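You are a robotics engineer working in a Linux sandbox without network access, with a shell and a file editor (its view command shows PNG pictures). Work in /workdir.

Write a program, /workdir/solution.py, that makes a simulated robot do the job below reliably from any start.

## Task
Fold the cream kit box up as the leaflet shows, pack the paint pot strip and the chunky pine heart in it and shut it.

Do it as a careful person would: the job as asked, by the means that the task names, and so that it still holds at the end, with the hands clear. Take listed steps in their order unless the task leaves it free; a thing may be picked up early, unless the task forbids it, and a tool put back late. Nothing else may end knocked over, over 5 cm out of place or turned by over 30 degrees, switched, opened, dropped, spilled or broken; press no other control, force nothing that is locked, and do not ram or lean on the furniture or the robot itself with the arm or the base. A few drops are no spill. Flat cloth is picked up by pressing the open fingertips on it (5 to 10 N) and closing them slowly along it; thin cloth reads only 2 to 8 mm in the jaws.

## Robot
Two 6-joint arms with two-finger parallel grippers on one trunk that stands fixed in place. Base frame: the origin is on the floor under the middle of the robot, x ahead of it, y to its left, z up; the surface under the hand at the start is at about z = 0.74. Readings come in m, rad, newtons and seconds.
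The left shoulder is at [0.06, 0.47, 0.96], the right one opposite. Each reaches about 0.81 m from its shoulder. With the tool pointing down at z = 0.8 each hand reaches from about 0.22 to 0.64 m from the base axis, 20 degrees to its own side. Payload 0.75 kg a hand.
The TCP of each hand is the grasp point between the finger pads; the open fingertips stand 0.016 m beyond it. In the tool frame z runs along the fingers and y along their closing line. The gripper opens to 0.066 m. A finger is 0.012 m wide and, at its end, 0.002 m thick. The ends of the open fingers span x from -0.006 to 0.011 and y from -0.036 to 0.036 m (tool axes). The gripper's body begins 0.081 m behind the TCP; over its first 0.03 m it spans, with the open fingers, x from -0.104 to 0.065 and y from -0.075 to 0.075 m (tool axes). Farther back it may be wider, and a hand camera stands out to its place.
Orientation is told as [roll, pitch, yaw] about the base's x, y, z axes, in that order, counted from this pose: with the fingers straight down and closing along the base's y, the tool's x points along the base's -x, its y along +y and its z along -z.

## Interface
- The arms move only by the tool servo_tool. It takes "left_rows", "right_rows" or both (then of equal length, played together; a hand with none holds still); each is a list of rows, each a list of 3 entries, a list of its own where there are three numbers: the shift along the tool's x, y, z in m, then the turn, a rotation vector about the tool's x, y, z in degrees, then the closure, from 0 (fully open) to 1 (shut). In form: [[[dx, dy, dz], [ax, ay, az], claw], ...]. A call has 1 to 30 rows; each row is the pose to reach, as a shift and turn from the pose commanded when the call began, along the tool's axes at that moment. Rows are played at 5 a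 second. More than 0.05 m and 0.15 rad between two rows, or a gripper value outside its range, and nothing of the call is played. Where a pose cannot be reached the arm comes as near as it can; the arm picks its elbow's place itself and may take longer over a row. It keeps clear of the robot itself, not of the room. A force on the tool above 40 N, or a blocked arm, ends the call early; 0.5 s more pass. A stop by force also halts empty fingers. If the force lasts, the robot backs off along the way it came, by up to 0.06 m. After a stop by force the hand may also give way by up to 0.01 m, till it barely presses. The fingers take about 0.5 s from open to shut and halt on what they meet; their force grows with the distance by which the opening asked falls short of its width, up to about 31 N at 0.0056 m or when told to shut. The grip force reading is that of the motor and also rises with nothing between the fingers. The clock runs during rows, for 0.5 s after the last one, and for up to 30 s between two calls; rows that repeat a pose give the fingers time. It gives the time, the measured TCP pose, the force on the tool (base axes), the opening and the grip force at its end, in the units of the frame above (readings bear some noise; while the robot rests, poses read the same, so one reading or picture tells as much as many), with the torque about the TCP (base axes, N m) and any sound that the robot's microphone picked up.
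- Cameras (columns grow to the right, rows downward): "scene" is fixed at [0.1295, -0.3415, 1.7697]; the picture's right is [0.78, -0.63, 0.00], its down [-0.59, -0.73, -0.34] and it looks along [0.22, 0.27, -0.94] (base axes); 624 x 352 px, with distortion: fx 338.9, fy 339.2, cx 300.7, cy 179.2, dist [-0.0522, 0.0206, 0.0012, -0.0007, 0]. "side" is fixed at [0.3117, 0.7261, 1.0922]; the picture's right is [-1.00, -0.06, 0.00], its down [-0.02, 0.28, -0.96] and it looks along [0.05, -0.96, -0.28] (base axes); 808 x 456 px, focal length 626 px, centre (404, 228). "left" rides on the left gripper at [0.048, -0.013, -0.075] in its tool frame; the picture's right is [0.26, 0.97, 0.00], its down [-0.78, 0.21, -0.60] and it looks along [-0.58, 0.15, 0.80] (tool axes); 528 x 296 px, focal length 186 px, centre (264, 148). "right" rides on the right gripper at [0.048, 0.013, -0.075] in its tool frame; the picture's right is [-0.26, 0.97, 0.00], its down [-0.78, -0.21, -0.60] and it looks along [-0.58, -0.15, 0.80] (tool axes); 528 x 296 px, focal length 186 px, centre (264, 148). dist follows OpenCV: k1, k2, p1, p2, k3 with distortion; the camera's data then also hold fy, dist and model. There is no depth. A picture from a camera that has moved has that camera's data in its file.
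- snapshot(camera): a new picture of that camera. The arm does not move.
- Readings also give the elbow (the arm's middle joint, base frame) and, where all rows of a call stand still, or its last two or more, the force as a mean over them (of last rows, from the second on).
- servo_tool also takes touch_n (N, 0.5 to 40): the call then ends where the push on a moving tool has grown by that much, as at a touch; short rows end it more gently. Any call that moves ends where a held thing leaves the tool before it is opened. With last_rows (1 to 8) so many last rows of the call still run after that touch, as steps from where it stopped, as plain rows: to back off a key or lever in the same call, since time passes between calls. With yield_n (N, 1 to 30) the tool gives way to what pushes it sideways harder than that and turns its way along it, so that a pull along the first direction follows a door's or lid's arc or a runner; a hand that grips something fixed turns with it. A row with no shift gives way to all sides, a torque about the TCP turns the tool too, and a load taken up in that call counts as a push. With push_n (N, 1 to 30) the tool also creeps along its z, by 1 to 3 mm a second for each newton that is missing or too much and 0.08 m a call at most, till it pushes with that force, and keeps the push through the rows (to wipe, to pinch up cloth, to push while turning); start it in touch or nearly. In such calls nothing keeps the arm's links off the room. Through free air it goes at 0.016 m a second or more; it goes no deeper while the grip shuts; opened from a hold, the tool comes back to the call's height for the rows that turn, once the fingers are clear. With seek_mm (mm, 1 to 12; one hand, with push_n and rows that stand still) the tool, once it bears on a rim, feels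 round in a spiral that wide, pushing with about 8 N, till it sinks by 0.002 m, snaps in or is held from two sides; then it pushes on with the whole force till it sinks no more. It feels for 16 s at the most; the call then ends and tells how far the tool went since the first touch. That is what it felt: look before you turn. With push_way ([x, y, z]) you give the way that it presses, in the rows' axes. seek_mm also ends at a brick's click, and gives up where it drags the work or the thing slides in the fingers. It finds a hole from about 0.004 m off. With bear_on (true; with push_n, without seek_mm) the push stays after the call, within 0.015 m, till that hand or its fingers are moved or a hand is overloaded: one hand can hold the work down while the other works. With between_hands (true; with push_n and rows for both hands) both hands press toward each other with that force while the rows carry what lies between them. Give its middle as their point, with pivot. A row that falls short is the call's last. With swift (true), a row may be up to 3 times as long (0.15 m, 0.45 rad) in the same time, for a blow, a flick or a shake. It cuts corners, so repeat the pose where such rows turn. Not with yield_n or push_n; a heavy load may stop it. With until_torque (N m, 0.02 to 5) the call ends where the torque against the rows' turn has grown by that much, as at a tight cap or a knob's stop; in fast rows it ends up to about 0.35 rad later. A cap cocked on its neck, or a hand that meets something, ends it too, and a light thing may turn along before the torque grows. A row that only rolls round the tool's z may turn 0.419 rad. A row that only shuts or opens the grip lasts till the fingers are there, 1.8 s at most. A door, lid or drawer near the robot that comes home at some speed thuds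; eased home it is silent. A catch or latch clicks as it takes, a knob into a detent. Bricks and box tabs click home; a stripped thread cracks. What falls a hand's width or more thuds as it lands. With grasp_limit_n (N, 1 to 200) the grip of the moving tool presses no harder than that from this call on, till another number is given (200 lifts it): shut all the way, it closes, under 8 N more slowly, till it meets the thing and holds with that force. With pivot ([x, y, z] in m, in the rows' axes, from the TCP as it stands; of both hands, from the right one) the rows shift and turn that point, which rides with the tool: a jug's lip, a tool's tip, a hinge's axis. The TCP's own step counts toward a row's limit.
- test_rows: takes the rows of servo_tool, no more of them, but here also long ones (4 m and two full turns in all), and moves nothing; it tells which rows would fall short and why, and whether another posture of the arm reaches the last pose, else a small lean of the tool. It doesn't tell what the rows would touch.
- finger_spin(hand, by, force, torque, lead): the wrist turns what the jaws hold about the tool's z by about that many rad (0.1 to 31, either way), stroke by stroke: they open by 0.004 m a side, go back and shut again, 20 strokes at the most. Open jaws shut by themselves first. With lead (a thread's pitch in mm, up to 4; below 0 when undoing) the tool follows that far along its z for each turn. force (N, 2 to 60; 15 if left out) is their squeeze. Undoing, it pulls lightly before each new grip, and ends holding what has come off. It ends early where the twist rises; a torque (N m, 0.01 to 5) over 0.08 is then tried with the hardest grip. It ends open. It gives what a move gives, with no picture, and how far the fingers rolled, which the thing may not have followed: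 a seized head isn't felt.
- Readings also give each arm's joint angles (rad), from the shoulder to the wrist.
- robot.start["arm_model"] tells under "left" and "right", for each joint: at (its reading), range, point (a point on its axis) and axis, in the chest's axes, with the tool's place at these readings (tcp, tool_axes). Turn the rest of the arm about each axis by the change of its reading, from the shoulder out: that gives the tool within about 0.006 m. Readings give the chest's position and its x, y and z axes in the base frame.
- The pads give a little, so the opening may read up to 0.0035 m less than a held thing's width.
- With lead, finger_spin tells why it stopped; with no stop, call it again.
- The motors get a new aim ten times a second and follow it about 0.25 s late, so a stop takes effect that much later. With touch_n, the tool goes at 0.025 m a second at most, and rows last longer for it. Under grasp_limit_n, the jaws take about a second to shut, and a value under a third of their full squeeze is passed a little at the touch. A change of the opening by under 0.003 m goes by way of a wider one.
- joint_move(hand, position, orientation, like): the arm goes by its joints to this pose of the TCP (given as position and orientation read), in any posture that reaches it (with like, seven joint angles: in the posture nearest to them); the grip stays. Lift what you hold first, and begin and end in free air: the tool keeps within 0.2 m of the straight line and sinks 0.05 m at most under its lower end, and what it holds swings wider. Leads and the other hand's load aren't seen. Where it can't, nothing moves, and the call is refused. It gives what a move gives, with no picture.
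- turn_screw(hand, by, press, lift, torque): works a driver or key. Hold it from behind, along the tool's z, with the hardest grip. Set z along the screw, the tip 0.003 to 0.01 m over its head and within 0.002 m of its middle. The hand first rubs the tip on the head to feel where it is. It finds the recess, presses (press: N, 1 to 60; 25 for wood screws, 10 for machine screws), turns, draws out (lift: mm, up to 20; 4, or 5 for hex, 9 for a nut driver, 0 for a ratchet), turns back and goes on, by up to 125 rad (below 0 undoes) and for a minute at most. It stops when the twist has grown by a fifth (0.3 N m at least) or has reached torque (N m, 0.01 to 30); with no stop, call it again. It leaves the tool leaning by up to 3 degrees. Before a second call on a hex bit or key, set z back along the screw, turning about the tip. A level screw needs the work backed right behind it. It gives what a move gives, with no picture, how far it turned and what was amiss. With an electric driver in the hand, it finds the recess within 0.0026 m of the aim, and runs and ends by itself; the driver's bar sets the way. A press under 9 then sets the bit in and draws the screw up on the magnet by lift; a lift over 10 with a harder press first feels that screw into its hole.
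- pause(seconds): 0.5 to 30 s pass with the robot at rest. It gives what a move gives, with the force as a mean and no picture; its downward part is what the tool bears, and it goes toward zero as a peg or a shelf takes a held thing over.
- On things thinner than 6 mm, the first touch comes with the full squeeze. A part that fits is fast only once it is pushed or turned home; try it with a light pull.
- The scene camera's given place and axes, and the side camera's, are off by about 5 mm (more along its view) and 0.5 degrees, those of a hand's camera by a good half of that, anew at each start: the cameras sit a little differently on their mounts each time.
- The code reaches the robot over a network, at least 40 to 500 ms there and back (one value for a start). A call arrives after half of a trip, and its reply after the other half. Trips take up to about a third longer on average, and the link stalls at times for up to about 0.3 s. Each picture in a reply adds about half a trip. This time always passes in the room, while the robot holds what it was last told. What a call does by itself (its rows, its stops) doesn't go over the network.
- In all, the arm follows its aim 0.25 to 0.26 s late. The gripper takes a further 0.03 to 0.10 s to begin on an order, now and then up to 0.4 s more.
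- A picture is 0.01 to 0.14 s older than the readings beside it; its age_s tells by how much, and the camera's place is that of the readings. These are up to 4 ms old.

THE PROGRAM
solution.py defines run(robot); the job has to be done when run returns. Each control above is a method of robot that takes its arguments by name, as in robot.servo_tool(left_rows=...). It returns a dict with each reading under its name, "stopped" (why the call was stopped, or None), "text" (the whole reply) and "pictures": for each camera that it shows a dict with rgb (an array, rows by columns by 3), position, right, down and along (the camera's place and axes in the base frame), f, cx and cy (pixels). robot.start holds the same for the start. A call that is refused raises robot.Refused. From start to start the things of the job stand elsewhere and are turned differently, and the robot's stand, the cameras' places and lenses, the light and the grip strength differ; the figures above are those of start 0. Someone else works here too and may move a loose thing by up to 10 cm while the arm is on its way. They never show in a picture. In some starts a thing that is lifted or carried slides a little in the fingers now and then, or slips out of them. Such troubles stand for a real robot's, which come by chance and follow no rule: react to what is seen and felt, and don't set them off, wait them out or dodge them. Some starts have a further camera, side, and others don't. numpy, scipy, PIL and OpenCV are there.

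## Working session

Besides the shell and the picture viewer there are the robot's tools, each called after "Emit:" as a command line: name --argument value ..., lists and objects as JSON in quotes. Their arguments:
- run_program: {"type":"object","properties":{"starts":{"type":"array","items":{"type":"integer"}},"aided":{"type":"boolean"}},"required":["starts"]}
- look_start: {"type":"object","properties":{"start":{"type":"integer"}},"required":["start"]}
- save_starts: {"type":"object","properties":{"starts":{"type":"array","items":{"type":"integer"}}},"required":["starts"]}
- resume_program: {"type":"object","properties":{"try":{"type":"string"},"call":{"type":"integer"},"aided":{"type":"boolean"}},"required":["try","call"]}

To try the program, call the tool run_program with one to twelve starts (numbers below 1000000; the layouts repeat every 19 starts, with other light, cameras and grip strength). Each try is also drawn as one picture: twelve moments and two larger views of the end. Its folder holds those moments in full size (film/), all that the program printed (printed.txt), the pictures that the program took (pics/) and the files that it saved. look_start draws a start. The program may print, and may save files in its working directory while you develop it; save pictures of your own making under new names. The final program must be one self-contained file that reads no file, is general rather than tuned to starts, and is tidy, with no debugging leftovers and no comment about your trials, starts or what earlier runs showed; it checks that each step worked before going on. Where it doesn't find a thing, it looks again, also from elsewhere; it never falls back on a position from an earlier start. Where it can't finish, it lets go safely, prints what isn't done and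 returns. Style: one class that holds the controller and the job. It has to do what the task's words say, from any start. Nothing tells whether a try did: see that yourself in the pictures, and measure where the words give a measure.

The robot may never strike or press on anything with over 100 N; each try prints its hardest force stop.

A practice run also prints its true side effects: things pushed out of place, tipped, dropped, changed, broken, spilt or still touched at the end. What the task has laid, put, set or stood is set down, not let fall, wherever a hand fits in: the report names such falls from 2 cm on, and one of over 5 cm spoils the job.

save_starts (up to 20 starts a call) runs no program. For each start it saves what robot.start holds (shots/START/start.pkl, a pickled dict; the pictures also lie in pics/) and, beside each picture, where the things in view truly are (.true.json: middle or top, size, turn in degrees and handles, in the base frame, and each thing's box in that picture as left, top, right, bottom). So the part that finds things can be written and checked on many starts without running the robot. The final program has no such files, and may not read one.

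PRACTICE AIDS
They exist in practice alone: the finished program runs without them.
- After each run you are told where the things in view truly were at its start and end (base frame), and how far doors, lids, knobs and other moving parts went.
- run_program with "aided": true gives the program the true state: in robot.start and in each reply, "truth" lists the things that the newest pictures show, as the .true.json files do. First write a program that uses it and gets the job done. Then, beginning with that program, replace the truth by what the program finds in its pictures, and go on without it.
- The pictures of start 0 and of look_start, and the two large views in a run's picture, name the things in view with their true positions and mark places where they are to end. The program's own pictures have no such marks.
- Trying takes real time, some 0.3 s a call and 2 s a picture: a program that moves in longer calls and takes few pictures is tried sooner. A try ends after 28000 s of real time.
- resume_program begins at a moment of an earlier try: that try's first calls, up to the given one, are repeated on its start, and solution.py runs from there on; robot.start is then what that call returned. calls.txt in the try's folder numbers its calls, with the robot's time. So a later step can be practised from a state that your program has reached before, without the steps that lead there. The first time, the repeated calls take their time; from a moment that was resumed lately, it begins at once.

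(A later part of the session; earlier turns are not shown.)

View /workdir/runs/090_start8/film.png

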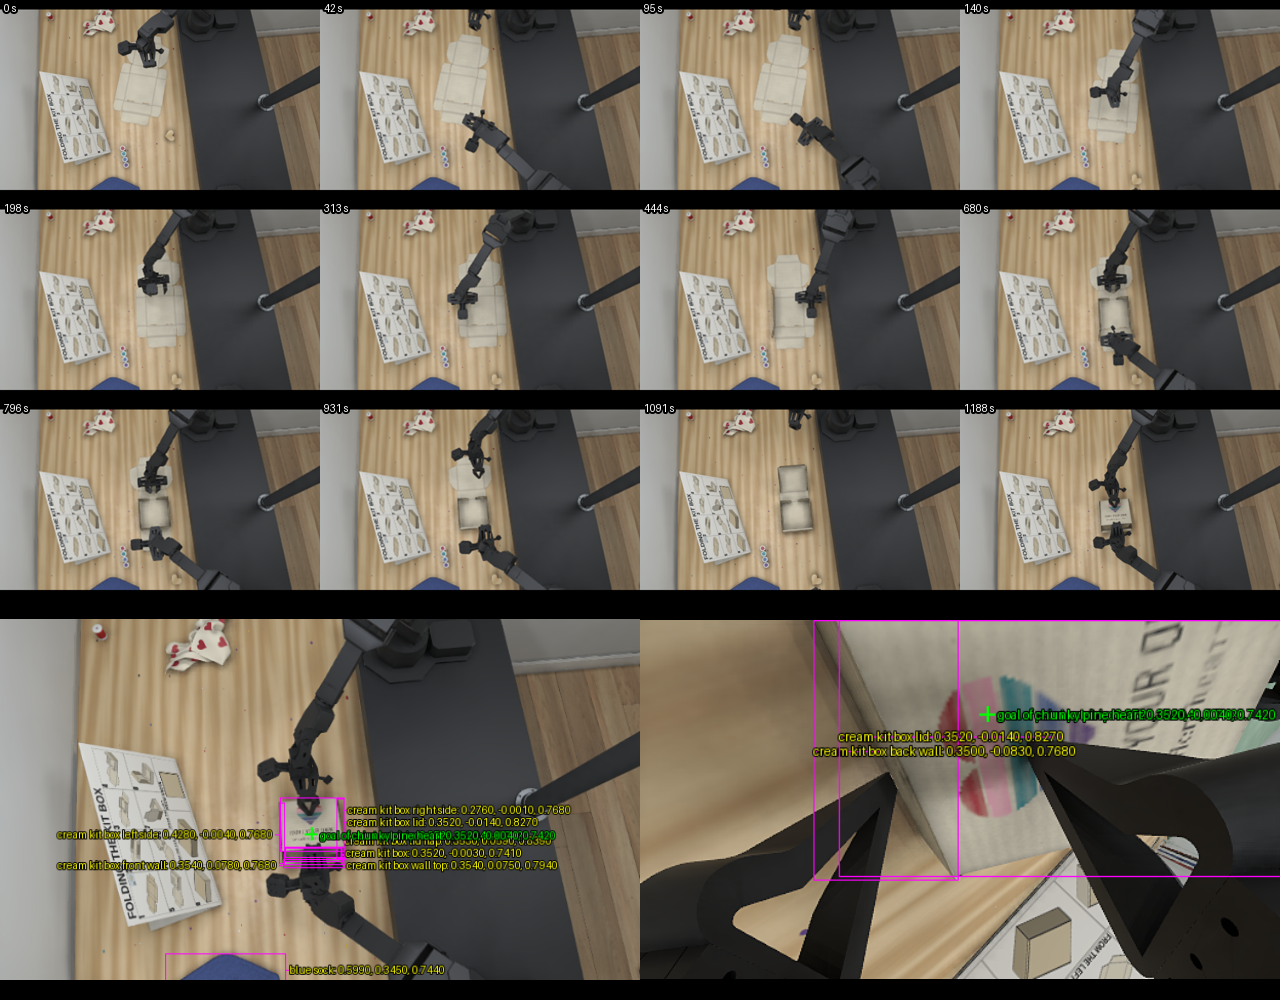

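```bash
cd /workdir; cat src/a_head.py src/b_motion.py
```

```text
"""Folds the cream kit box as its leaflet shows, packs the paint pot strip and the pine heart in it and shuts it."""
import re
from types import SimpleNamespace

import cv2
import numpy as np
from scipy.spatial.transform import Rotation

X, Y, Z = np.eye(3)
HANDS = ("left", "right")
SIDE = {"left": 1, "right": -1}
OTHER = {"left": "right", "right": "left"}
TABLE = 0.74
CARD = 0.002
TABLE_FRICTION = 0.5

JOINTS = [0, 1, 3, 4, 5, 6]
DOWN = np.diag([-1.0, 1.0, -1.0])
TIP = np.array([0.003, 0, 0.0175])
SLACK = np.zeros(6)
# Of each joint: its play, and how far it gives per N m under a load on the tool and under the arm's own weight.
PLAY = np.radians([0.14, 0.8, 0.48, 0.1, 0.22, 0.2])
GIVE = np.radians([0.85, 0.25, 0.22, 0.6, 0.4, 1.2])
SAG = np.radians(0.128)
# How far an arm's readings may be off: six joints, its stand, and the shift and turn of the camera on its mount.
DOUBT = np.r_[np.radians([1, 1, 1, 2, 3, 5]), [0.004] * 3, [0.003] * 3, [0.005] * 3]
# In the tool frame: an open finger's outline (up its ridge, across its end, down its pad) and the corners of the gripper's body.
FINGER = np.array([[12.27, 42.02, -4], [8.38, 32.78, 16], [-1.63, 32.64, 16], [-8.19, 34.28, -4]]) / 1000
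BODY = np.array([[x, y, z] for x in (-0.104, 0.065) for y in (-0.075, 0.075) for z in (-0.081, -0.111)])
# Poses that turn every joint while the camera sees the blank: spin, lean, pitch, x, y toward the own side, height.
SIGHTS = [(0, 0, -20, 0.30, 0, 0.16), (60, 20, 0, 0.34, 0.02, 0.12), (95, 0, 20, 0.38, 0.10, 0.10), (105, 25, 0, 0.35, 0.03, 0.11),
          (-60, 10, 0, 0.31, 0.12, 0.12), (-90, 30, -10, 0.33, 0, 0.09), (0, 30, 10, 0.33, 0, 0.09)]

# The blank in mm (x to the box's right, y toward its lid). Of each panel: its parent, a point of its crease, the way
# from the crease into the panel, and its outline (the right half of those in the middle).
MIDDLE = {
    "floor": (None, (0, 0), (0, 1), [(76.2, -80.6), (76.2, 80.6)]),
    "front": ("floor", (0, -80.6), (0, -1), [(76, -80.6), (76, -133)]),
    "ridge": ("front", (0, -133), (0, -1), [(76, -133), (73, -138.9)]),
    "inner": ("ridge", (0, -138.9), (0, -1), [(73.2, -138.9), (70.7, -191), (61, -191), (61, -193), (25, -193), (25, -191)]),
    "back": ("floor", (0, 80.6), (0, 1), [(76, 80.6), (76, 133.1)]),
    "lid": ("back", (0, 133.1), (0, 1), [(76, 133.1), (72, 138), (72, 279), (72, 286.2)]),
    "flap": ("lid", (0, 286.2), (0, 1), [(67.5, 286.2), (56.5, 330)])}
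PAIRED = {
    "side": ("floor", (76.2, 0), (1, 0), [(76.2, -77.4), (129, -77.4), (129, 77.4), (76.2, 77.4)]),
    "front ear": ("side", (103, -77.7), (0, -1), [(78, -77.7), (78, -136.1), (117.8, -136.1), (127.5, -116.6), (127.5, -77.7)]),
    "back ear": ("side", (103, 77.7), (0, 1), [(78, 77.7), (78, 136.1), (117.8, 136.1), (127.5, 116.6), (127.5, 77.7)]),
    "wing": ("lid", (72, 210), (1, 0), [(72, 138), (84, 141), (100, 156), (110.6, 173), (117.3, 189), (117.3, 262.3), (72, 279.4)])}
# From the crease to the free edge, of the panels that are picked up off the table.
LENGTH = {"left side": 52.8, "right side": 52.8, "inner": 52.1, "flap": 43.8}
# Where the box is worked on (x, y, yaw): within reach of both hands, off the robot's stand and the back of the table.
FAR_SIDE_PLACE = (0.318, -0.03, 179)
NEAR_SIDE_PLACE = (0.372, -0.03, 178)
WORK_PLACE = (0.35, -0.015, 180)
# The table is kept clear for that up to this x and y.
WORK_ROOM = (0.5, 0.22)


def sind(degrees):
    return np.sin(np.radians(degrees))


def cosd(degrees):
    return np.cos(np.radians(degrees))


def unit(v):
    return np.asarray(v, float) / np.linalg.norm(v)


def turn(w):
    """The rotation matrix of a rotation vector."""
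    return cv2.Rodrigues(np.asarray(w, float))[0]


def about(axis, degrees):
    return turn(unit(axis) * np.radians(degrees))


def rotvec(R):
    return Rotation.from_matrix(R).as_rotvec()


def facing(hand, spin=0, lean=0, pitch=0):
    """Tool axes: spun so that the camera is toward the other hand at 90, the wrist leaning to its own side and back."""
    return about(Y, -pitch) @ about(X, -SIDE[hand] * lean) @ about(Z, SIDE[hand] * spin) @ DOWN


def overbend(rest):
    """How far a hand has to bend a crease for it to spring back to this angle."""
    return 14 + rest / 0.6


def drawing():
    """Every panel of the blank in metres, with points along its edges and their outward normals."""
    listed = {name: (parent, at, way, half + [(-x, y) for x, y in half[::-1]], 1) for name, (parent, at, way, half) in MIDDLE.items()}
    for name, (parent, at, way, outline) in PAIRED.items():
        for side, sign in (("right", 1), ("left", -1)):
            listed[f"{side} {name}"] = parent if parent in MIDDLE else f"{side} {parent}", at, way, outline, sign
    panels = {}
    for name, (parent, at, way, outline, sign) in listed.items():
        corners = np.array([(sign * x, y, 0) for x, y in outline]) / 1000
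        way = np.array([sign * way[0], way[1], 0.0])
        winding = np.sign(cv2.contourArea(np.float32(corners[:, :2] * 1000), True))
        edge = [(a + unit(b - a) * t, winding * np.cross(unit(b - a), Z)) for a, b in zip(corners, np.roll(corners, -1, 0))
                for t in np.arange(0.003, np.linalg.norm(b - a) - 0.0025, 0.004)]
        panels[name] = SimpleNamespace(parent=parent, at=np.array([sign * at[0], at[1], 0]) / 1000, way=way, axis=np.cross(way, Z),
                                       corners=corners, points=np.array(edge)[:, 0], normals=np.array(edge)[:, 1])
    return panels


PANELS = drawing()


def frames(box):
    """The turn and shift that take each panel from the flat drawing to the base frame."""
    placed = {"floor": (turn(Z * np.radians(box["yaw"])), np.array([box["x"], box["y"], TABLE + CARD / 2]))}
    for name, panel in PANELS.items():
        if panel.parent:
            R, t = placed[panel.parent]
            folded = R @ turn(panel.axis * np.radians(box[name]))
            placed[name] = folded, t + (R - folded) @ panel.at
    return placed


def flat_blank(x, y, yaw):
    return {"x": x, "y": y, "yaw": yaw, **{name: 0.0 for name, panel in PANELS.items() if panel.parent}}


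def blank_rim():
    """Points on the upper side of the flat blank's cut edges, and their outward normals."""
    points, normals = [np.vstack([getattr(panel, key) for panel in PANELS.values()]) for key in ("points", "normals")]
    free = [all(cv2.pointPolygonTest(np.float32(panel.corners[:, :2]), (float(x), float(y)), False) < 0 for panel in PANELS.values())
            for x, y, _ in points + 0.004 * normals]
    return points[free] + Z * CARD / 2, normals[free]


RIM, RIM_NORMALS = blank_rim()


def arc(x, y, radius, first, last, bright=-1):
    """Points on an arc in mm, each with the way toward its brighter side: inward, or outward with bright 1."""
    way = np.array([(cosd(angle), sind(angle)) for angle in np.linspace(first, last, 16)])
    return np.c_[[x, y] + radius * way, bright * way]


def heart_outline():
    lobe = arc(13.8, 10, 15, -43, 150)
    half = np.vstack([lobe, np.linspace(np.r_[1.5, -23.5, lobe[0, 2:]], lobe[0], 10, endpoint=False)])
    return np.vstack([half, half * [-1, 1, -1, 1]])


# Of each thing, in mm: the edges of its top, its height, the mix of colours in which they show best, the grips on it
# (x, y, heading of the closing line, how awkward that is), its width in them, and its place in the box.
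THINGS = {
    "paint pot strip": SimpleNamespace(
        edges=np.vstack([arc(x, 0, radius, 0, 337.5, bright) for x in (-42, -14, 14, 42) for radius, bright in ((13, -1), (9.3, 1))]),
        height=24, colours=(0.3, 0.3, 0.4), wooden=False, width=25, packed=(0, 30, 90),
        grips=[(x, 0, 90 + by, abs(by) + abs(x)) for x in (0, -28, 28, -42, 42) for by in (0, -15, 15, -30, 30)]),
    "pine heart": SimpleNamespace(
        edges=heart_outline(), height=20, colours=(1, 0, 0), wooden=True, width=49, packed=(0, -22, 0),
        grips=[(-7, 2.9, -46.2, 0), (7, 2.9, 46.2, 0)])}


def view_of(picture):
    """A picture's colours as logarithms, with its lens and the place and axes of its camera."""
    axes = Rotation.from_matrix(np.array([picture["right"], picture["down"], picture["along"]]).T).as_matrix()
    return SimpleNamespace(lens=picture, log=np.log(picture["rgb"].astype(np.float32) + 8), at=np.array(picture["position"]), axes=axes)


def project(view, points, nudge=np.zeros(6)):
    """The pixels of these points, with the camera shifted and turned by the nudge."""
    seen = (points - view.at - nudge[:3]) @ (turn(nudge[3:]) @ view.axes)
    depth = np.where(seen[..., 2] > 0.01, seen[..., 2], 1e-4)
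    x, y = np.clip(seen[..., 0] / depth, -2.5, 2.5), np.clip(seen[..., 1] / depth, -2.5, 2.5)
    lens = view.lens
    k1, k2, p1, p2, k3 = lens.get("dist", np.zeros(5))
    r = x * x + y * y
    swell = 1 + r * (k1 + r * (k2 + r * k3))
    x, y = x * swell + 2 * p1 * x * y + p2 * (r + 2 * x * x), y * swell + p1 * (r + 2 * y * y) + 2 * p2 * x * y
    return np.stack([lens["cx"] + lens["f"] * x, lens["cy"] + lens.get("fy", lens["f"]) * y], -1) - 0.5


def sample(image, pixels, beyond=2):
    pixels = np.float32(pixels)
    return cv2.remap(image, pixels[..., 0], pixels[..., 1], cv2.INTER_LINEAR, borderValue=(beyond,) * 3)


def level_grid(xs, ys, z):
    return np.stack(np.broadcast_arrays(xs, ys[:, None], z), -1)


def wood_in(view):
    """Tells for each pixel whether it has the colour of the table."""
    log = cv2.GaussianBlur(view.log, (0, 0), 1)
    light, pale = log.mean(2), log[..., 2] - log[..., 0]
    pale = pale - np.percentile(pale[light >= min(np.log(90), np.median(light))], 12)
    return np.float32((light > np.log(60)) & (pale > -0.3) & (pale < 0.27))


def slopes_of(function, at, step):
    value = function(at)
    return value, np.array([function(at + by) - value for by in step * np.eye(len(at))]).T / step


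class BoxPacker:
    """Moves the two soft arms, follows the box and the things through the hands' cameras, and does the job.

    A way is (place between the fingertips, tool axes, closure, wrench that the tool exerts); what is None or left
    out stays as it is. A step that goes wrong raises RuntimeError and is taken up again after a new look.
    """

    def __init__(self, robot):
        self.robot = robot
        self.now = dict(robot.start)
        self.arm = {}
        for hand in HANDS:
            model, chest = robot.start["arm_model"][hand], np.array(robot.start["chest position"])
            at = np.array(model["at"])[JOINTS]
            self.arm[hand] = SimpleNamespace(
                at=at, range=np.array(model["range"])[JOINTS], points=np.array(model["point"])[JOINTS] + chest,
                axes=[unit(model["axis"][joint]) for joint in JOINTS], tcp=np.array(model["tcp"]) + chest,
                tool=Rotation.from_matrix(np.array(model["tool_axes"]).T).as_matrix(), error=np.zeros(15), claw=0.0)
            self.rest(hand, self.reading(hand), at)
        self.box = None
        self.lays, self.sights = [], []
        self.things, self.held = {}, None
        self.scene = self.close_view = None
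        self.clicked = False
        self.random = np.random.default_rng(0)

    # ---- The arms ----

    def chain(self, hand, q):
        """The tool's place and axes, and a point and the axis of each joint, at these joint angles."""
        arm = self.arm[hand]
        R, t, points, axes = np.eye(3), np.zeros(3), [], []
        for point, axis, angle in zip(arm.points, arm.axes, q - arm.at):
            points.append(R @ point + t)
            axes.append(R @ axis)
            R = R @ turn(axis * angle)
            t = points[-1] - R @ point
        return R @ arm.tcp + t, R @ arm.tool, np.array(points), np.array(axes)

    def inverse(self, hand, p, R, q):
        """The joint angles near q that bring the tool to a pose, and by how much they miss it."""
        low, high = self.arm[hand].range.T
        for _ in range(40):
            at, tool, points, axes = self.chain(hand, q)
            miss = np.r_[p - at, 0.2 * rotvec(R @ tool.T)]
            if np.linalg.norm(miss) < 2e-5:
                break
            J = np.hstack([np.cross(axes, at - points), 0.2 * axes]).T
            step = np.linalg.solve(J.T @ J + 2e-5 * np.eye(6), J.T @ miss)
            q = np.clip(q + step * min(1, 0.3 / np.abs(step).max()), low + 0.02, high - 0.02)
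        return q, np.linalg.norm(miss)

    def sag(self, hand, q):
        """How far the arm's own weight bends each joint."""
        p, R, points, axes = self.chain(hand, q)
        loads = [(1, 0.8, 0.3 * points[1] + 0.7 * points[2]), (2, 0.35, (points[2] + points[3]) / 2),
                 (3, 0.4, (points[3] + points[4]) / 2), (5, 0.67, p - 0.118 * R[:, 2])]
        return SAG * sum((np.arange(6) <= link) * (np.cross(at - points, -9.81 * kg * Z) * axes).sum(1) for link, kg, at in loads)

    def reading(self, hand):
        return np.array(self.now[hand + "_position"]), Rotation.from_euler("xyz", self.now[hand + "_orientation"]).as_matrix() @ DOWN

    def joints(self, hand):
        return self.inverse(hand, *self.reading(hand), np.array(self.now[hand + "_joint angles"])[JOINTS])[0]

    def opening(self, hand):
        return 1000 * self.now[hand + "_opening"]

    def tip(self, hand, q=None):
        """The true place between the fingertips and the tool's axes, now or at these joint readings."""
        error = self.arm[hand].error
        p, R = self.chain(hand, (self.joints(hand) if q is None else q) + error[:6])[:2]
        return p + R @ TIP + error[6:9], R

    def aimed(self, hand):
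        return self.tip(hand, self.arm[hand].aim)

    def lag(self, hand):
        return self.tip(hand)[0] - self.aimed(hand)[0]

    def solve(self, hand, p, R, q):
        error = self.arm[hand].error
        q, miss = self.inverse(hand, p - R @ TIP - error[6:9], R, q + error[:6])
        return q - error[:6], miss

    def stand_room(self, hand, q):
        """How far the gripper's body is from where the robot keeps it off its own stand."""
        p, R = self.chain(hand, q)[:2]
        corners = p + BODY @ R.T
        return np.maximum(corners[:, 0] - 0.18, corners[:, 2] - 0.88).min()

    def posture(self, hand, ways):
        """The joint angles at the first of these poses from which the arm gets through all of them best, and the strain."""
        shoulder, (p, R) = self.arm[hand].points[0], ways[0][:2]
        waist = -SIDE[hand] * np.arctan2(p[1] - shoulder[1], p[0] - shoulder[0])
        found = []
        for roll in (-2, 0, 2):
            first, miss = self.solve(hand, p, R, np.array([waist, 0.4, 1.7, 0, 0.9, roll]))
            if any(abs(first - other).max() < 0.1 for other, _ in found):
                continue
            q, strain = first, 0.3 * abs(first[3]) + 0.1 * abs(first[5])
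            for way in ways:
                last, (q, miss) = q, self.solve(hand, *way[:2], q)
                strain += 1000 * miss + 0.1 * abs(q - last).max() + 10 * max(abs(q[5]) - 2.9, 0) + 300 * max(-self.stand_room(hand, q), 0)
            found.append((first, strain))
        return min(found, key=lambda pair: pair[1])

    def route(self, hand, ways, step=0.03, swing=0.1, pace=0.34):
        """Rows (joint angles, closure, wrench) along straight legs, at most so far, so much turned and shut a row."""
        arm = self.arm[hand]
        q, claw, load = arm.aim, arm.claw, arm.load
        p, R = self.aimed(hand)
        rows = []
        for way in ways:
            p1, R1, claw1, load1 = [old if new is None else new for new, old in zip((*way, None, None, None), (p, R, claw, load))]
            spin = rotvec(R.T @ R1)
            n = int(max(np.linalg.norm(p1 - p) / step, np.linalg.norm(spin) / swing, abs(claw1 - claw) / pace,
                        np.linalg.norm(load1 - load) / 8) + 0.999) or 1
            for t in np.arange(1, n + 1) / n:
                q, miss = self.solve(hand, p + (p1 - p) * t, R @ turn(spin * t), q)
                if miss > 0.006:
                    raise RuntimeError(f"a pose is out of the {hand} arm's reach")
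                rows.append((q, claw + (claw1 - claw) * t, load + (load1 - load) * t))
            p, R, claw, load = np.array(p1), R1, claw1, load1
        if claw != arm.claw and len(rows) > 1:
            # The fingers answer sooner than the arm, so they are told one row later.
            claws = [arm.claw] + [row[1] for row in rows]
            rows = [(q, claw, load) for (q, _, load), claw in zip(rows + rows[-1:], claws)]
        return rows

    def headroom(self, hand):
        """The height at which a hand passes over its part of the box."""
        if not self.box:
            return TABLE + 0.15
        placed = frames(self.box)
        corners = np.vstack([PANELS[name].corners @ R.T + t for name, (R, t) in placed.items()])
        R, t = placed["floor"]
        own = (corners - t) @ R[:, 1] * SIDE[hand] < 0.085
        return max(TABLE + 0.09, corners[own, 2].max() + 0.035)

    def travel(self, hand, ways):
        """Rows that take a hand up, across by its joints and down to the first of the poses, in a posture fit for all."""
        (goal, axes, claw), (p, R), low = ways[0][:3], self.aimed(hand), self.headroom(hand)
        self.arm[hand].trim = 0.0
        rows = self.route(hand, [(np.r_[p[:2], max(p[2], low)], R, None, SLACK)], 0.04)
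        over = np.r_[goal[:2], max(goal[2], low)]
        start, (end, miss) = rows[-1][0], self.solve(hand, over, axes, self.posture(hand, ways)[0])
        if miss > 0.02:
            raise RuntimeError(f"a place is out of the {hand} arm's reach")
        n = int(max(np.linalg.norm(over - p) / 0.04, abs(end - start).max() / 0.13, 2)) + 1
        for t in np.arange(1, n + 1) / n:
            q = start + (end - start) * t
            at, tool = self.tip(hand, q)
            if at[2] < low:
                q = self.solve(hand, np.r_[at[:2], low], tool, q)[0]
            rows.append((q, self.arm[hand].claw + (claw - self.arm[hand].claw) * t, SLACK))
        n = int((over[2] - goal[2]) / 0.025) + 1
        for t in np.arange(1, n + 1) / n:
            rows.append((self.solve(hand, over + (goal - over) * t, axes, rows[-1][0])[0], claw, SLACK))
        return rows

    def command(self, hand, q, claw, load):
        """The pose to ask for, so that the soft arm gets to q and pushes with the wrench there."""
        arm = self.arm[hand]
        p, R, points, axes = self.chain(hand, q)
        bent = q + GIVE * (np.hstack([np.cross(axes, p + R @ TIP - points), axes]) @ load)
        arm.lead = np.clip(arm.lead + 4 * (bent - arm.bent), -PLAY, PLAY)
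        arm.aim, arm.bent, arm.claw, arm.load = q, bent, claw, load
        p, R = self.chain(hand, bent + arm.lead - self.sag(hand, q))[:2]
        return p + arm.trim * Z, R, claw

    def rest(self, hand, pose, q):
        arm = self.arm[hand]
        arm.sent, arm.aim, arm.bent, arm.lead, arm.load, arm.trim = pose, q, q, np.zeros(6), SLACK, 0.0

    def call(self, name, **arguments):
        try:
            reply = getattr(self.robot, name)(**arguments)
        except self.robot.Refused as refusal:
            raise RuntimeError(f"{name} was refused: {refusal}")
        self.now.update(reply)
        self.clicked |= "click" in str(reply.get("heard"))
        return reply

    def play(self, routes, **options):
        """Plays the rows of one hand or of both together, in as many calls as they need."""
        last = {hand: (*self.arm[hand].sent, self.arm[hand].claw) for hand in routes}
        steps = [{hand: self.command(hand, *rows[min(i, len(rows) - 1)]) for hand, rows in routes.items()}
                 for i in range(max(map(len, routes.values())))]
        while steps:
            sent, call = [], {}
            while steps and len(sent) < 30:
                legs = {hand: (steps[0][hand][0] - p, rotvec(R.T @ steps[0][hand][1])) for hand, (p, R, _) in last.items()}
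                parts = int(max(max(np.linalg.norm(shift) / 0.049, np.linalg.norm(spin) / 0.148) for shift, spin in legs.values())) + 1
                last = steps.pop(0) if parts == 1 else {
                    hand: (p + legs[hand][0] / parts, R @ turn(legs[hand][1] / parts), claw + (steps[0][hand][2] - claw) / parts)
                    for hand, (p, R, claw) in last.items()}
                sent.append(last)
            for hand in routes:
                p0, R0 = self.arm[hand].sent
                call[hand + "_rows"] = [[(R0.T @ (p - p0)).tolist(), np.degrees(rotvec(R0.T @ R)).tolist(), float(np.clip(claw, 0, 1))]
                                        for p, R, claw in [step[hand] for step in sent]]
            reply = self.call("servo_tool", **call, **options)
            for hand in routes:
                self.arm[hand].sent = last[hand][:2]
            row = re.search(r"stopped in row (\d+)", reply["text"])
            if row and "held thing" in reply["text"] and not self.held:
                # Card that springs out of the fingers stops both arms where they are; they take up their pushes and rows again.
                for hand, arm in self.arm.items():
                    arm.sent = self.borne(hand)
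                for hand, arm in self.arm.items():
                    if hand not in routes and arm.load.any():
                        self.play({hand: [(arm.aim, arm.claw, arm.load)] * 2})
                steps = sent[int(row[1]) - 1:] + steps
                last = {hand: (*self.arm[hand].sent, steps[0][hand][2]) for hand in routes}
            elif reply["stopped"]:
                for hand in HANDS:
                    self.rest(hand, self.borne(hand), self.joints(hand))
                raise RuntimeError(f"the arm was stopped: {reply['stopped']}")
            elif any("out of reach" in key for key in reply):
                for hand in routes:
                    self.settle(hand)
                raise RuntimeError("the arm fell short of a pose")

    def borne(self, hand):
        """The pose to ask for, so that the arm just bears its own weight where it is."""
        q = self.joints(hand)
        return self.chain(hand, q - self.sag(hand, q))[:2]

    def settle(self, hand):
        """Tells the arm to stay where it is, so that the commanded pose is known."""
        q, (p, R) = self.joints(hand), self.borne(hand)
        self.rest(hand, (p, R), q)
        self.call("joint_move", hand=hand, position=p.tolist(), like=np.insert(q, 2, 0).tolist(),
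                  orientation=Rotation.from_matrix(R @ DOWN).as_euler("xyz").tolist())

    def wait(self, seconds):
        self.call("pause", seconds=seconds)

    def move(self, hand, *ways, step=0.03, swing=0.1, pace=0.34, **options):
        self.play({hand: self.route(hand, ways, step, swing, pace)}, **options)

    def go(self, hand, *ways):
        self.play({hand: self.travel(hand, ways)})

    def aside(self, *hands):
        self.play({hand: self.travel(hand, [(np.array([0.3, 0.4 * SIDE[hand], 0.98]), facing(hand, 20), 0)]) for hand in hands})

    def level(self, hand):
        """Makes up, till the hand travels on, for how far it hangs below its aim in free air."""
        self.arm[hand].trim += np.clip(-self.lag(hand)[2], -0.006, 0.006)

    def press(self, hand, force):
        """From just above a surface, presses on it with this force and no more."""
        p, R = self.aimed(hand)
        self.move(hand, (p, R, None, np.r_[-4 * Z, 0, 0, 0]))
        p[2] = self.tip(hand)[0][2]
        self.move(hand, (p, R, None, np.r_[-force * Z, 0, 0, 0]))

    def hold_down(self, hand, at, R, claw, force):
        """Sets both fingertips on the card and presses."""
        at = at + Z * 0.005 * abs(R[2, 0])
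        self.go(hand, (at + 0.03 * Z, R, claw))
        self.level(hand)
        self.move(hand, (at,), step=0.008)
        self.press(hand, force)

    def let_up(self, hand, by=0.04):
        p = self.aimed(hand)[0]
        self.move(hand, (p + 0.002 * Z, None, None, SLACK), (p + 0.012 * Z,), (p + by * Z,))
```

```bash
cd /workdir; cat src/e_fold.py
```

```text
    # ---- Laying the box out ----

    def find_blank(self):
        """Finds the flat blank from above, or else through the right hand's camera."""
        self.aside(*HANDS)
        self.scene = self.snapshot("scene")
        self.box = self.match_blank(self.scene)
        for y in (-0.2, -0.05, -0.35):
            if not self.box:
                self.go("right", self.vantage("right", np.array([0.4, y, TABLE]), facing("right"), 0.36))
                self.box = self.match_blank(self.look("right"))
        if not self.box:
            raise RuntimeError("the box is nowhere to be seen")

    def learn_arms(self):
        self.find_blank()
        self.study(SIGHTS[:5], 0.04)

    def drag(self, hands, x, y, yaw):
        """Slides the box, which these hands press down, to a place; it takes both hands to turn it."""
        was, goal = np.array([self.box["x"], self.box["y"], self.box["yaw"]]), np.array([x, y, yaw])
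        held = {hand: self.tip(hand)[0][:2] - was[:2] for hand in hands}

        def ways(hand, path):
            force, last = -self.arm[hand].load[2], self.tip(hand)[0][:2]
            for at in path:
                pull = TABLE_FRICTION * force * (at - last) / max(np.linalg.norm(at - last), 0.002)
                yield np.r_[at, self.aimed(hand)[0][2]], None, None, np.r_[pull, -force, 0, 0, 0]
                last = at

        def slide(paths):
            self.play({hand: self.route(hand, list(ways(hand, paths[hand]))) for hand in hands})

        places = np.linspace(was, goal, int(self.off(*goal) / 0.01) + 2)[1:]
        paths = {hand: [place[:2] + about(Z, place[2] - was[2])[:2, :2] @ held[hand] for place in places] for hand in hands}
        slide(paths)
        miss = {hand: paths[hand][-1] - self.tip(hand)[0][:2] for hand in hands}
        if max(map(np.linalg.norm, miss.values())) > 0.003:
            slide({hand: [paths[hand][-1] + np.clip(miss[hand], -0.008, 0.008)] for hand in hands})
        slide({hand: [self.tip(hand)[0][:2]] for hand in hands})
        self.box.update(x=x, y=y, yaw=yaw)

    def off(self, x, y, yaw):
        """How far the box's middle, or its end by being turned, is from a place."""
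        return max(abs(x - self.box["x"]), abs(y - self.box["y"]), 0.003 * abs(yaw - self.box["yaw"]))

    def shift(self, place, within=0.01):
        """Brings the box, its lid still flat, to a place with fingertips pressed on it."""
        for _ in range(4):
            if self.off(*place) < within:
                return
            if self.off(self.box["x"], self.box["y"], place[2]) >= within and self.box["y"] > -0.1:
                self.hold_down("right", self.spot(0, 110), facing("right", 0, 20), 1, 7)
                self.hold_down("left", self.spot(0, -110 if self.box["inner"] < 10 else -20), facing("left", 60, 20), 1, 8)
                self.drag(HANDS, *place)
                self.let_up("left")
                self.aside("left")
            else:
                self.hold_down("right", self.spot(0, 35), facing("right"), 0.5, 6)
                if abs(place[1] - self.box["y"]) > 0.05:
                    self.drag(["right"], place[0], self.box["y"], self.box["yaw"])
                self.drag(["right"], *place[:2], self.box["yaw"])
            self.let_up("right")
            self.relocate(0.012)
        if self.off(*place) > within + 0.008:
            raise RuntimeError("the box doesn't slide into place")

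    def relocate(self, moved):
        self.go("right", self.overlook("right"))
        view = self.look("right")
        if self.box["left side"] < 2:
            self.box = self.match_blank(view) or self.box
        self.track([view], {"x": moved, "y": moved, "yaw": 200 * moved})

    def lay_out(self):
        """Slides the blank toward the left hand and off the back of the table, and then square to its place."""
        self.find_blank()
        self.relocate(0.008)
        R, t = frames(self.box)["floor"]
        if self.box["y"] < -0.09 or self.box["x"] > 0.43:
            self.shift((t[0] + min(0.17 - (RIM @ R.T + t)[:, 0].min(), 0.02), -0.06, self.box["yaw"]), 0.025)
        self.shift(FAR_SIDE_PLACE)
        self.study(SIGHTS, 0)

    # ---- Bending a panel up off the table ----

    def crease(self, name, along, R):
        """Gives the ways of a hand that closes across a crease of the flat drawing, so many mm along it.

        A way is told by one fingertip (-1 the inner, 1 the outer, 0 their middle): how far out from the crease and above
        the card it is, the gap, the tilt toward the box, and how hard that fingertip presses down and pulls inward."""
        panel, (B, t) = PANELS[name], frames(self.box)["floor"]
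        out = B @ panel.way
        origin = t + B @ (panel.at + along / 1000 * abs(panel.axis)) + Z * (CARD / 2 + 0.005 * abs(R[2, 0]))

        def way(finger, u, z, gap=66, tilt=0, force=0, pull=0):
            lever, push = (cosd(tilt) * out + sind(tilt) * Z) * finger * gap / 2000, -force * Z - pull * out
            return origin + (u * out + z * Z) / 1000 - lever, about(np.cross(out, Z), tilt) @ R, 1 - gap / 66, np.r_[push, np.cross(lever, push)]
        return way

    def felt(self, hand, name):
        """Where the inner fingertip is, in mm out from a panel's crease and above the card, and the gap."""
        panel, (B, t), (p, R) = PANELS[name], frames(self.box)["floor"], self.tip(hand)
        out = B @ panel.way
        at = 1000 * (p - t - B @ panel.at) - R[:, 1] * np.sign(R[:, 1] @ out) * self.opening(hand) / 2
        return at @ out, at[2] - 1, self.opening(hand)

    def straddle(self, hand, name, along, inside, gap, tilt, top, force):
        """Sets one fingertip on the card, so many mm inside a crease, with the other one beyond the panel's edge."""
        def course(spin):
            way = self.crease(name, along, self.upright(hand, spin))
            return [way(-1, 3 - inside, 70, gap, tilt)] + [way(-1, -inside, 0, 60, t) for t in np.linspace(tilt, top, 4)]

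        spin = min((90, -90) if PANELS[name].way[0] else (0, 180), key=lambda spin: self.posture(hand, course(spin))[1])
        self.go(hand, *course(spin))
        self.check(hand, moved=0.002, **{name: 1.5})
        way = self.crease(name, along, self.upright(hand, spin))
        rows = self.route(hand, [way(-1, 3 - inside, z, gap, tilt) for z in (25, 10)], 0.02)
        rows += [self.route(hand, [way(-1, -inside, z, gap, tilt, f)])[-1] for z, f in ((5, 0), (1, 0), (0, force / 2), (0, force))]
        self.play({hand: rows})
        return way

    def let_go(self, hand, name, way, tilt, expected):
        """Lifts the hand off a bent panel and looks how that has come to rest."""
        u, z, gap = self.felt(hand, name)
        self.arm[hand].claw = 1 - gap / 66
        self.move(hand, way(-1, u, z + 3, gap, tilt), way(-1, u, z + 12, min(gap + 10, 66), tilt - 5), pace=0.2)
        self.move(hand, way(-1, u + 6, 70, 66, 0), way(0, 40, 100), grasp_limit_n=200)
        views = [self.look(hand)]
        self.move(hand, way(0, -60, 130))
        self.box[name] = expected
        ears = {ear: 10 for ear in PANELS if PANELS[ear].parent == name and "side" in name and expected > 60}
        self.track(views + [self.look(hand)], {"x": 0.008, "y": 0.004, "yaw": 1.5, name: 12, **ears})

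    def pinch(self, hand, name, along, flat):
        """Pinches a low panel between a fingertip pressed on the card and one at its edge, and tilts it up about the first."""
        length, angle, top, force = LENGTH[name], 0 if flat else max(self.box[name], 3), 38, 17
        inside = 5 if flat else 61 - length * cosd(angle)
        tilt = -2 if flat else -1 if angle < 8 else 0
        way = self.straddle(hand, name, along, inside, min(66, length + inside + 6), tilt, top, force)
        u, z, _ = self.felt(hand, name)
        p, R, _, load = way(-1, u, z, length * cosd(angle) - u, tilt, force, 3)
        if flat:
            for tight in (2.5, 5.7):
                self.move(hand, (p, R, 1 - (length - u - tight) / 66, load), pace=0.07)
                if self.now[hand + "_grip_force"] > 4:
                    break
        else:
            self.play({hand: [(self.solve(hand, p, R, self.arm[hand].aim)[0], 1, load)] * 4}, grasp_limit_n=5)
        u, z, gap = self.felt(hand, name)
        ways = []
        for t in np.arange(tilt + 1, top, 1.5 if flat else 2.5):
            wider = np.sqrt(length ** 2 - (length * sind(angle) - u * sind(t)) ** 2) - u * cosd(t) - length * cosd(angle) + u
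            p, R, _, load = way(-1, u, z + 2 * sind(t), gap + (0 if flat else wider), t, force, 3)
            ways.append((p, R, None, load))
        self.move(hand, *ways)
        self.let_go(hand, name, way, top, 10 if flat else 20 + 0.7 * angle)

    def sweep(self, hand, name, along, angle, force):
        """Holds the card with one fingertip and closes the other one, tilted, over a raised panel till its crease has set."""
        length, top = LENGTH[name], 24
        way = self.straddle(hand, name, along, min(62 - length * cosd(self.box[name]), 0.95 * length), 66, 2, top, force)
        u, z, _ = self.felt(hand, name)
        z += 2 * sind(top)
        angle = min(angle, 87 + top + np.degrees(np.arcsin(min(-u * cosd(top) / length, 1))))
        gap = (z * cosd(angle) - u * sind(angle)) / sind(angle - top) - 1
        self.move(hand, *[way(-1, u, z, min(0.65 * length - u * cosd(t), 62), t, force, 3) for t in np.linspace(2, top, 3)],
                  way(-1, u, z, gap, top, force, 3), pace=0.08)
        self.wait(1 if name == "inner" else 5)
        self.move(hand, way(-1, u, z - 0.4, min(12 - u, 62), top / 2, force / 2), pace=0.12)
        self.let_go(hand, name, way, top / 2, 0.6 * (angle - 24))

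    def lift(self, hand, name, along, least, place=None):
        """Pinches a panel up, again and again, till it stands at this angle by itself."""
        flat = False
        for _ in range(10):
            if self.box[name] >= least:
                return
            if place:
                self.shift(place, 0.02)
            flat = self.box[name] < 8 and not flat
            self.pinch(hand, name, along, flat)
        raise RuntimeError(f"the {name} doesn't come up")

    def bend(self, hand, name, along, rest, angle, force, place=None):
        """Bends a panel up off the table, and over to this angle till it comes to rest as steep as asked."""
        for sweeps in range(6):
            self.lift(hand, name, along, 40, place)
            if self.box[name] > rest + 2 - 2 * sweeps:
                return
            if place:
                self.shift(place, 0.02)
            self.sweep(hand, name, along, angle, force)
        raise RuntimeError(f"the {name} doesn't stay up")

    # ---- The tray ----

    def fold_sides(self):
        x, y, yaw = NEAR_SIDE_PLACE
        room = min(self.stand_room("right", self.posture("right", [(np.array([x - 0.108, y - 0.05, TABLE]), R)])[0])
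                   for R in (about(Z, yaw - 180) @ facing("right", spin) for spin in (90, -90)))
        self.aside("left")
        near = x + np.clip(0.01 - room, -0.012, 0.02), y, yaw
        for name, place, force in (("left side", FAR_SIDE_PLACE, 19), ("right side", near, 13)):
            if self.box[name] < 79:
                self.shift(place)
                self.bend("right", name, 55, 86, 159, force, place)

    def hold_flat(self, hand):
        """Holds the box by the wall that still lies flat on the hand's own side."""
        self.hold_down(hand, self.spot(0, -118 * SIDE[hand]), self.upright(hand, 90, 15), 0.6, 14)

    def fold_ear(self, hand, name, rest):
        """Takes an ear by its top edge and turns it about its crease."""
        panel, side = PANELS[name], PANELS[PANELS[name].parent]

        def way(angle, flip, up=0, gap=0):
            B, t = frames({**self.box, panel.parent: 90, name: angle})[name]
            top, across = B @ side.way, flip * B[:, 2]
            R = np.array([np.cross(top, across), across, -top]).T
            return t + B @ (side.at + side.way * (41 + up) / 1000 + panel.way * 0.113) + 0.003 * R[:, 0], R, 1 - gap / 66

        def course(flip):
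            first = max(self.box[name], -8)
            return [way(first, flip, 45, 50)] + [way(angle, flip) for angle in np.linspace(first, overbend(rest), 12)]

        flip = min((1, -1), key=lambda flip: self.posture(hand, course(flip))[1] + max(-R[0, 0] for _, R, _ in course(flip)))
        self.go(hand, *course(flip))
        self.check(hand, **{name: 8, panel.parent: 3})
        self.move(hand, (*course(flip)[1][:2], None), step=0.02)
        self.move(hand, course(flip)[1], pace=0.15)
        if self.opening(hand) > 0.5:
            self.move(hand, *course(flip)[2:], swing=0.13)
            self.wait(2)
            self.move(hand, *[way(angle, flip) for angle in np.linspace(overbend(rest), rest, 6)[1:]], swing=0.13)
            self.box[name] = rest - 4
        self.move(hand, way(self.box[name], flip, 0, 30), way(self.box[name], flip, 60, 66), pace=0.15)
        self.check(hand, **{name: 15, panel.parent: 3})

    def fold_ears(self):
        self.shift(WORK_PLACE, 0.009)
        for hand, end, rest in (("right", "back", 92), ("left", "front", 89)):
            ears = [name for name in (f"left {end} ear", f"right {end} ear") if self.box[name] < 78]
            if ears:
                self.hold_flat(OTHER[hand])
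                for name in ears:
                    for _ in range(3):
                        self.fold_ear(hand, name, rest)
                        if self.box[name] > 78:
                            break
                    else:
                        raise RuntimeError(f"the {name} doesn't stay in")
                self.let_up(OTHER[hand])

    def raise_front(self):
        """Lifts the front wall by the inner wall, which stands up from its end."""
        way = self.crease("front", 0, self.upright("left"))
        self.go("left", way(0, 60, 35, 40))
        self.move("left", way(0, 58.3, 35, 0), pace=0.15)
        if self.opening("left") < 0.5:
            raise RuntimeError("the fingers missed the inner wall")
        self.move("left", *[way(0, 58.3 * cosd(a) - 36 * sind(a / 4), 58.3 * sind(a) + 36 * cosd(a / 4) - 1, 0, a / 4)
                            for a in np.linspace(0, 66, 9)[1:]])
        self.move("left", way(0, 30, 88, 50, 10), way(0, 35, 110, 66), pace=0.15)
        self.box.update(front=27, inner=65)
        self.check("left", moved=0.002, front=10, inner=10)

    def roll_front(self):
        """One pad scoops the front wall upright; then the other finger rolls the inner wall over the ears and down against it."""
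        way = self.crease("front", -40, self.upright("left", 0, 0, -15))
        first = max(self.box["front"] - 15, 12)
        u, z = 47 * cosd(first), 47 * sind(first)
        self.move("left", way(-1, 50, 110, 66, -45), way(1, u + 45, z + 45, 66, -45), way(1, u, z, 66, -45), step=0.02)
        self.move("left", *[way(1, 48 * cosd(a), 48 * sind(a), 66, -45) for a in np.linspace(first + 8, 91, 8)])
        for low, u, z in ((45, 31, 76), (35, 36, 61), (27, 38, 49), (22, 35, 38), (20, 30, 30)):
            self.move("left", way(1, 1, low, np.hypot(u + 1, z - low), -np.degrees(np.arctan2(z - low, u + 1))), pace=0.1, step=0.008)
            for _ in range(3):
                if self.lag("left")[2] > 0.013:
                    self.wait(1.5)
            if self.lag("left")[2] > 0.018:
                raise RuntimeError("the inner wall rests on the ears")
        self.move("left", way(1, 1, 18, 0, 0, 4), pace=0.1, step=0.008)
        if self.opening("left") > 11:
            raise RuntimeError("the double wall doesn't close")
        self.move("left", (*self.tip("left"), 0.8, SLACK))
        self.move("left", (None, None, 1), grasp_limit_n=8)
        self.box.update(front=90, ridge=55, inner=123)

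    def lock_front(self):
        """The left fingers keep the double wall together while the right ones press its top, till the tabs click home."""
        R = self.upright("right", 55, 20, 15)
        self.let_up("right", 0.07)
        self.settle("right")
        self.move("right", (self.spot(62, -35, 95), R, 0.3))
        self.check("right", moved=0.004, ridge=10, inner=10)
        for y in (-78.5, -76, -81):
            self.move("right", (self.spot(62, y, 72), R, 1))
            self.move("right", (self.spot(62, y, 60),), step=0.005)
            for force in (10, 22):
                self.move("right", (self.spot(62, y, 53), R, 1, np.r_[-force * Z, 0, 0, 0]))
            for _ in range(2):
                if not self.clicked:
                    self.wait(1.5)
                if not self.clicked:
                    self.release("left", 4)
                    self.move("left", (None, None, 1), grasp_limit_n=6)
            self.move("right", (self.spot(62, y, 62), R, 1, SLACK))
            if self.clicked:
                break
        self.move("right", (self.spot(62, -30, 95),))
        self.release("left", 24)
        self.move("left", (self.aimed("left")[0] + 0.07 * Z,), grasp_limit_n=200)

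    def fold_front(self):
        if not self.clicked:
            self.shift(WORK_PLACE, 0.025)
            if self.box["front"] < 15 and self.box["inner"] < 62:
                self.hold_flat("right")
                self.bend("left", "inner", 0, 74, 145, 13)
                self.let_up("right")
            self.hold_down("right", self.spot(0, 50), self.upright("right", 0, 15), 0.6, 15)
            self.go("left", self.crease("front", 0, self.upright("left"))(0, 50, 110, 66))
            self.check("left", inner=4, front=3)
            if self.box["front"] < 15:
                self.raise_front()
            self.roll_front()
            self.lock_front()
        if not self.clicked:
            self.box.update(front=52, ridge=35, inner=75)
            raise RuntimeError("the inner wall's tabs didn't click")
        self.box.update({name: 89 for name in PANELS if "side" in name or "front" in name}, ridge=90, inner=90)
        self.survey()

    # ---- The lid ----

    def hold_tray(self):
        """Holds the tray down by its floor, at the work place."""
        if self.box["back"] + self.box["lid"] < 12:
            self.shift(WORK_PLACE, 0.015)
        self.hold_down("left", self.spot(0, -20), self.upright("left", 90, 30), 0.1, 7)
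        if self.off(*WORK_PLACE[:2], self.box["yaw"]) > 0.008:
            self.drag(["left"], *WORK_PLACE[:2], self.box["yaw"])
        self.press("left", 17)

    def by_edge(self, name, x, y, angles, gap=0, up=0, flip=1, slant=0):
        """The way in which the fingers come along the lid from its far end and take a panel at a point of the drawing."""
        B, t = frames({**self.box, **angles})[name]
        R = about(B[:, 2], -slant) @ np.array([flip * B[:, 0], flip * B[:, 2], -B[:, 1]]).T
        return t + B @ np.array([x, y, 0]) / 1000 - R[:, 2] * up / 1000, R, 1 - gap / 66

    def by_flap(self, angles, gap=0, up=0):
        return self.by_edge("flap", 0, 316, dict(zip(("back", "lid", "flap"), angles)), gap, up)

    def lid_angles(self):
        return self.box["back"], self.box["lid"], self.box["flap"]

    def take_flap(self):
        """Takes the flap by its end: from the table by getting a finger under it, or else along it."""
        if self.box["back"] + self.box["lid"] < 12:
            self.box.update(back=0, lid=0)
            self.lift("right", "flap", 0, 13)
            self.box.update(lid=3, flap=32)
            (p, R, claw), out = self.by_flap(self.lid_angles(), 52), 0.018 * frames(self.box)["floor"][0][:, 1]
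            self.go("right", (p + out + 0.02 * Z, R, claw))
            self.move("right", (p + out,), (p,), step=0.008)
        else:
            self.go("right", self.by_flap(self.lid_angles(), 50, 40))
            self.check("right", moved=0.002, back=4, lid=5, flap=5)
            self.move("right", self.by_flap(self.lid_angles(), 50), step=0.02)
        self.move("right", self.by_flap(self.lid_angles()), pace=0.15)
        if self.opening("right") < 0.5:
            raise RuntimeError("the fingers missed the flap")

    def lead_lid(self, *stops):
        """Leads the back wall, the lid and the flap by the flap through these sets of their angles, and lets go at the last."""
        for stop in stops:
            first = np.array(self.lid_angles())
            self.move("right", *map(self.by_flap, np.linspace(first, stop, int(abs(stop - first).max() / 10) + 2)[1:]))
            if self.opening("right") < 0.5:
                raise RuntimeError("the flap slipped out of the fingers")
            self.box.update(zip(("back", "lid", "flap"), stop))
            if stop[2] > 90:
                self.wait(2)
        self.move("right", self.by_flap(stops[-1], 50), self.by_flap(stops[-1], 66, 50), pace=0.15)

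    def raise_lid(self):
        self.take_flap()
        self.lead_lid((0, 60, 10), (0, 105, -15), (45, 60, -15), (85, 36, -26), (35, 45, 0))
        self.check("right", moved=0.002, back=6, lid=6, flap=10)

    def fold_wing(self, name, rest):
        """Takes a wing of the standing lid by its end and turns it about its crease."""
        sign = PANELS[name].way[0]

        def way(angle, flip, up=0, gap=0):
            was = np.array(self.lid_angles()[:2])
            back, lid = was + ([34, 42] - was) * min((angle - self.box[name]) / 75, 1)
            return self.by_edge(name, 107 * sign, 254, {name: angle, "back": back, "lid": lid}, gap, up, flip, 20 * sign)

        def course(flip):
            return [way(self.box[name], flip, 45, 50)] + [way(angle, flip) for angle in np.linspace(self.box[name], overbend(rest), 12)]

        flip = min((1, -1), key=lambda flip: self.posture("right", course(flip))[1])
        self.go("right", *course(flip))
        self.check("right", moved=0.002, back=4, lid=4, **{name: 4})
        self.move("right", way(self.box[name], flip, 0, 50), step=0.02)
        self.move("right", way(self.box[name], flip), pace=0.15)
        if self.opening("right") > 0.5:
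            self.move("right", *course(flip)[2:], swing=0.13)
            self.box.update(back=34, lid=42)
            self.wait(4)
            self.move("right", *[way(angle, flip) for angle in np.linspace(overbend(rest), rest + 3, 6)[1:]], swing=0.13)
            self.box[name] = rest
        self.move("right", way(self.box[name], flip, 0, 30), way(self.box[name], flip, 60, 40), pace=0.15)
        self.check("right", moved=0.002, back=5, lid=5, **{name: 15})

    def fold_flap(self):
        self.take_flap()
        self.lead_lid((10, 25, 50), (0, 15, 126), (18, 45, 48))
        self.box.update(back=13, lid=39, flap=56)
        self.check("right", moved=0.002, back=5, lid=5, flap=8)

    def fold_lid(self):
        self.hold_tray()
        for name in ("left wing", "right wing"):
            for _ in range(3):
                if self.box[name] > 85:
                    break
                if self.box["back"] < 15 or self.box["lid"] < 25:
                    self.raise_lid()
                self.fold_wing(name, 90.5)
            if self.box[name] <= 82:
                raise RuntimeError(f"the {name} doesn't stay in")
        self.fold_flap()
        if self.box["flap"] < 42:
            raise RuntimeError("the flap doesn't stay in")
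        self.let_up("left", 0.09)

    def astride(self, y, z, gap=0, lean=50):
        """The right hand's way behind the lid, told by where its upper fingertip is over the floor."""
        return self.spot(0, y + gap / 2 * cosd(lean), z - gap / 2 * sind(lean)), self.upright("right", 0, lean), 1 - gap / 66

    def poke(self, y, z, lean=35):
        return self.spot(0, y, z), self.upright("left", 0, lean), 1

    def nudge(self, hand, *ways):
        self.move(hand, *ways, step=0.012, pace=0.12)
        if np.linalg.norm(self.tip(hand)[0] - ways[-1][0]) > 0.012:
            raise RuntimeError("the lid jams")

    def shut(self):
        """The right hand brings the back wall up and the lid down; the left one backs the tray, then tucks the flap in."""
        self.survey(0.004, back=4, lid=4, flap=4)
        self.play({"left": self.travel("left", [self.poke(-100, 35, 45)]), "right": self.travel("right", [self.astride(300, 70)])})
        self.move("left", self.poke(-82, 35, 45))
        for leg in (((230, 85), (180, 105), (135, 95), (135, 70)), ((140, 52), (125, 52)), ((110, 65, 10), (95, 73, 30)),
                    ((76, 77, 50),), ((60, 78, 58),), ((48, 76, 66),), ((36, 74, 66, 41),)):
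            self.nudge("right", *[self.astride(*stop) for stop in leg])
        self.box.update(back=90, lid=66, flap=56)
        self.nudge("left", self.poke(-100, 35, 45), self.poke(-125, 50), self.poke(-115, 88))
        self.nudge("left", self.poke(-102, 86), self.poke(-82, 70))
        self.nudge("left", self.poke(-62, 60))
        self.nudge("right", self.astride(34, 68, 64, 36))
        self.nudge("right", self.astride(32.4, 62.4, 62.1, 30.7))
        self.nudge("left", self.poke(-100, 72))
        self.nudge("right", self.astride(31.5, 54, 59, 23))
        self.nudge("left", self.poke(-90, 90), self.poke(-58, 75, 30), self.poke(-58, 52, 30))
        self.nudge("right", self.astride(34, 65, 66, 20), self.astride(60, 140, 66, 20))
        self.nudge("left", self.poke(-58, 70, 30), self.poke(-80, 140, 30))
        self.box.update(back=89, lid=92, flap=86)
        self.survey(back=4, lid=8)
        if self.box["back"] + self.box["lid"] < 172:
            raise RuntimeError("the lid doesn't stay shut")

    # ---- The job ----

    def withdraw(self):
        """Lets go of the card and draws both hands back the way they point."""
        for hand in HANDS:
            try:
                if self.opening(hand) < 50:
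                    self.release(hand, 14)
                p, R = self.aimed(hand)
                if p[2] < self.headroom(hand):
                    self.move(hand, (p - 0.01 * R[:, 2], R, None, SLACK), (p - 0.04 * R[:, 2] + 0.04 * Z,), step=0.015)
                self.move(hand, (None, None, 0), grasp_limit_n=200)
            except RuntimeError:
                continue

    def run(self):
        ears = [name for name in PANELS if "ear" in name]
        steps = [("finding the box", self.learn_arms, []),
                 ("clearing the work place", self.park, []),
                 ("laying the box out", self.lay_out, []),
                 ("folding the sides up", self.fold_sides, ["left side", "right side"]),
                 ("folding the ears in", self.fold_ears, ears),
                 ("rolling the front wall over", self.fold_front, ["front", "ridge", "inner"]),
                 ("folding the lid, its wings and its flap", self.fold_lid, ["back", "lid", "left wing", "right wing", "flap"]),
                 ("packing the strip and the heart", self.pack, ["back", "lid"]),
                 ("shutting the lid", self.shut, ["back", "lid", "flap"])]
        for hand in HANDS:
            self.find_fingers(hand)
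        for done, (what, step, panels) in enumerate(steps):
            trouble = self.attempt(step, panels)
            if trouble:
                print(f"Not done, because {trouble}:", "; ".join(what for what, _, _ in steps[done:]))
                break
        self.attempt(lambda: self.aside(*HANDS), [])

    def attempt(self, step, panels):
        """Does a step; after trouble, draws back, looks at these panels anew and tries again. Gives the lasting trouble."""
        trouble = None
        for _ in range(4):
            try:
                for hand in HANDS:
                    self.settle(hand)
                if trouble and panels:
                    self.survey(0.02, **{name: 20 for name in panels})
                    self.survey(0.005, **{name: 6 for name in panels})
                step()
                return None
            except RuntimeError as error:
                trouble = str(error)
                self.withdraw()
        return trouble


def run(robot):
    BoxPacker(robot).run()
```

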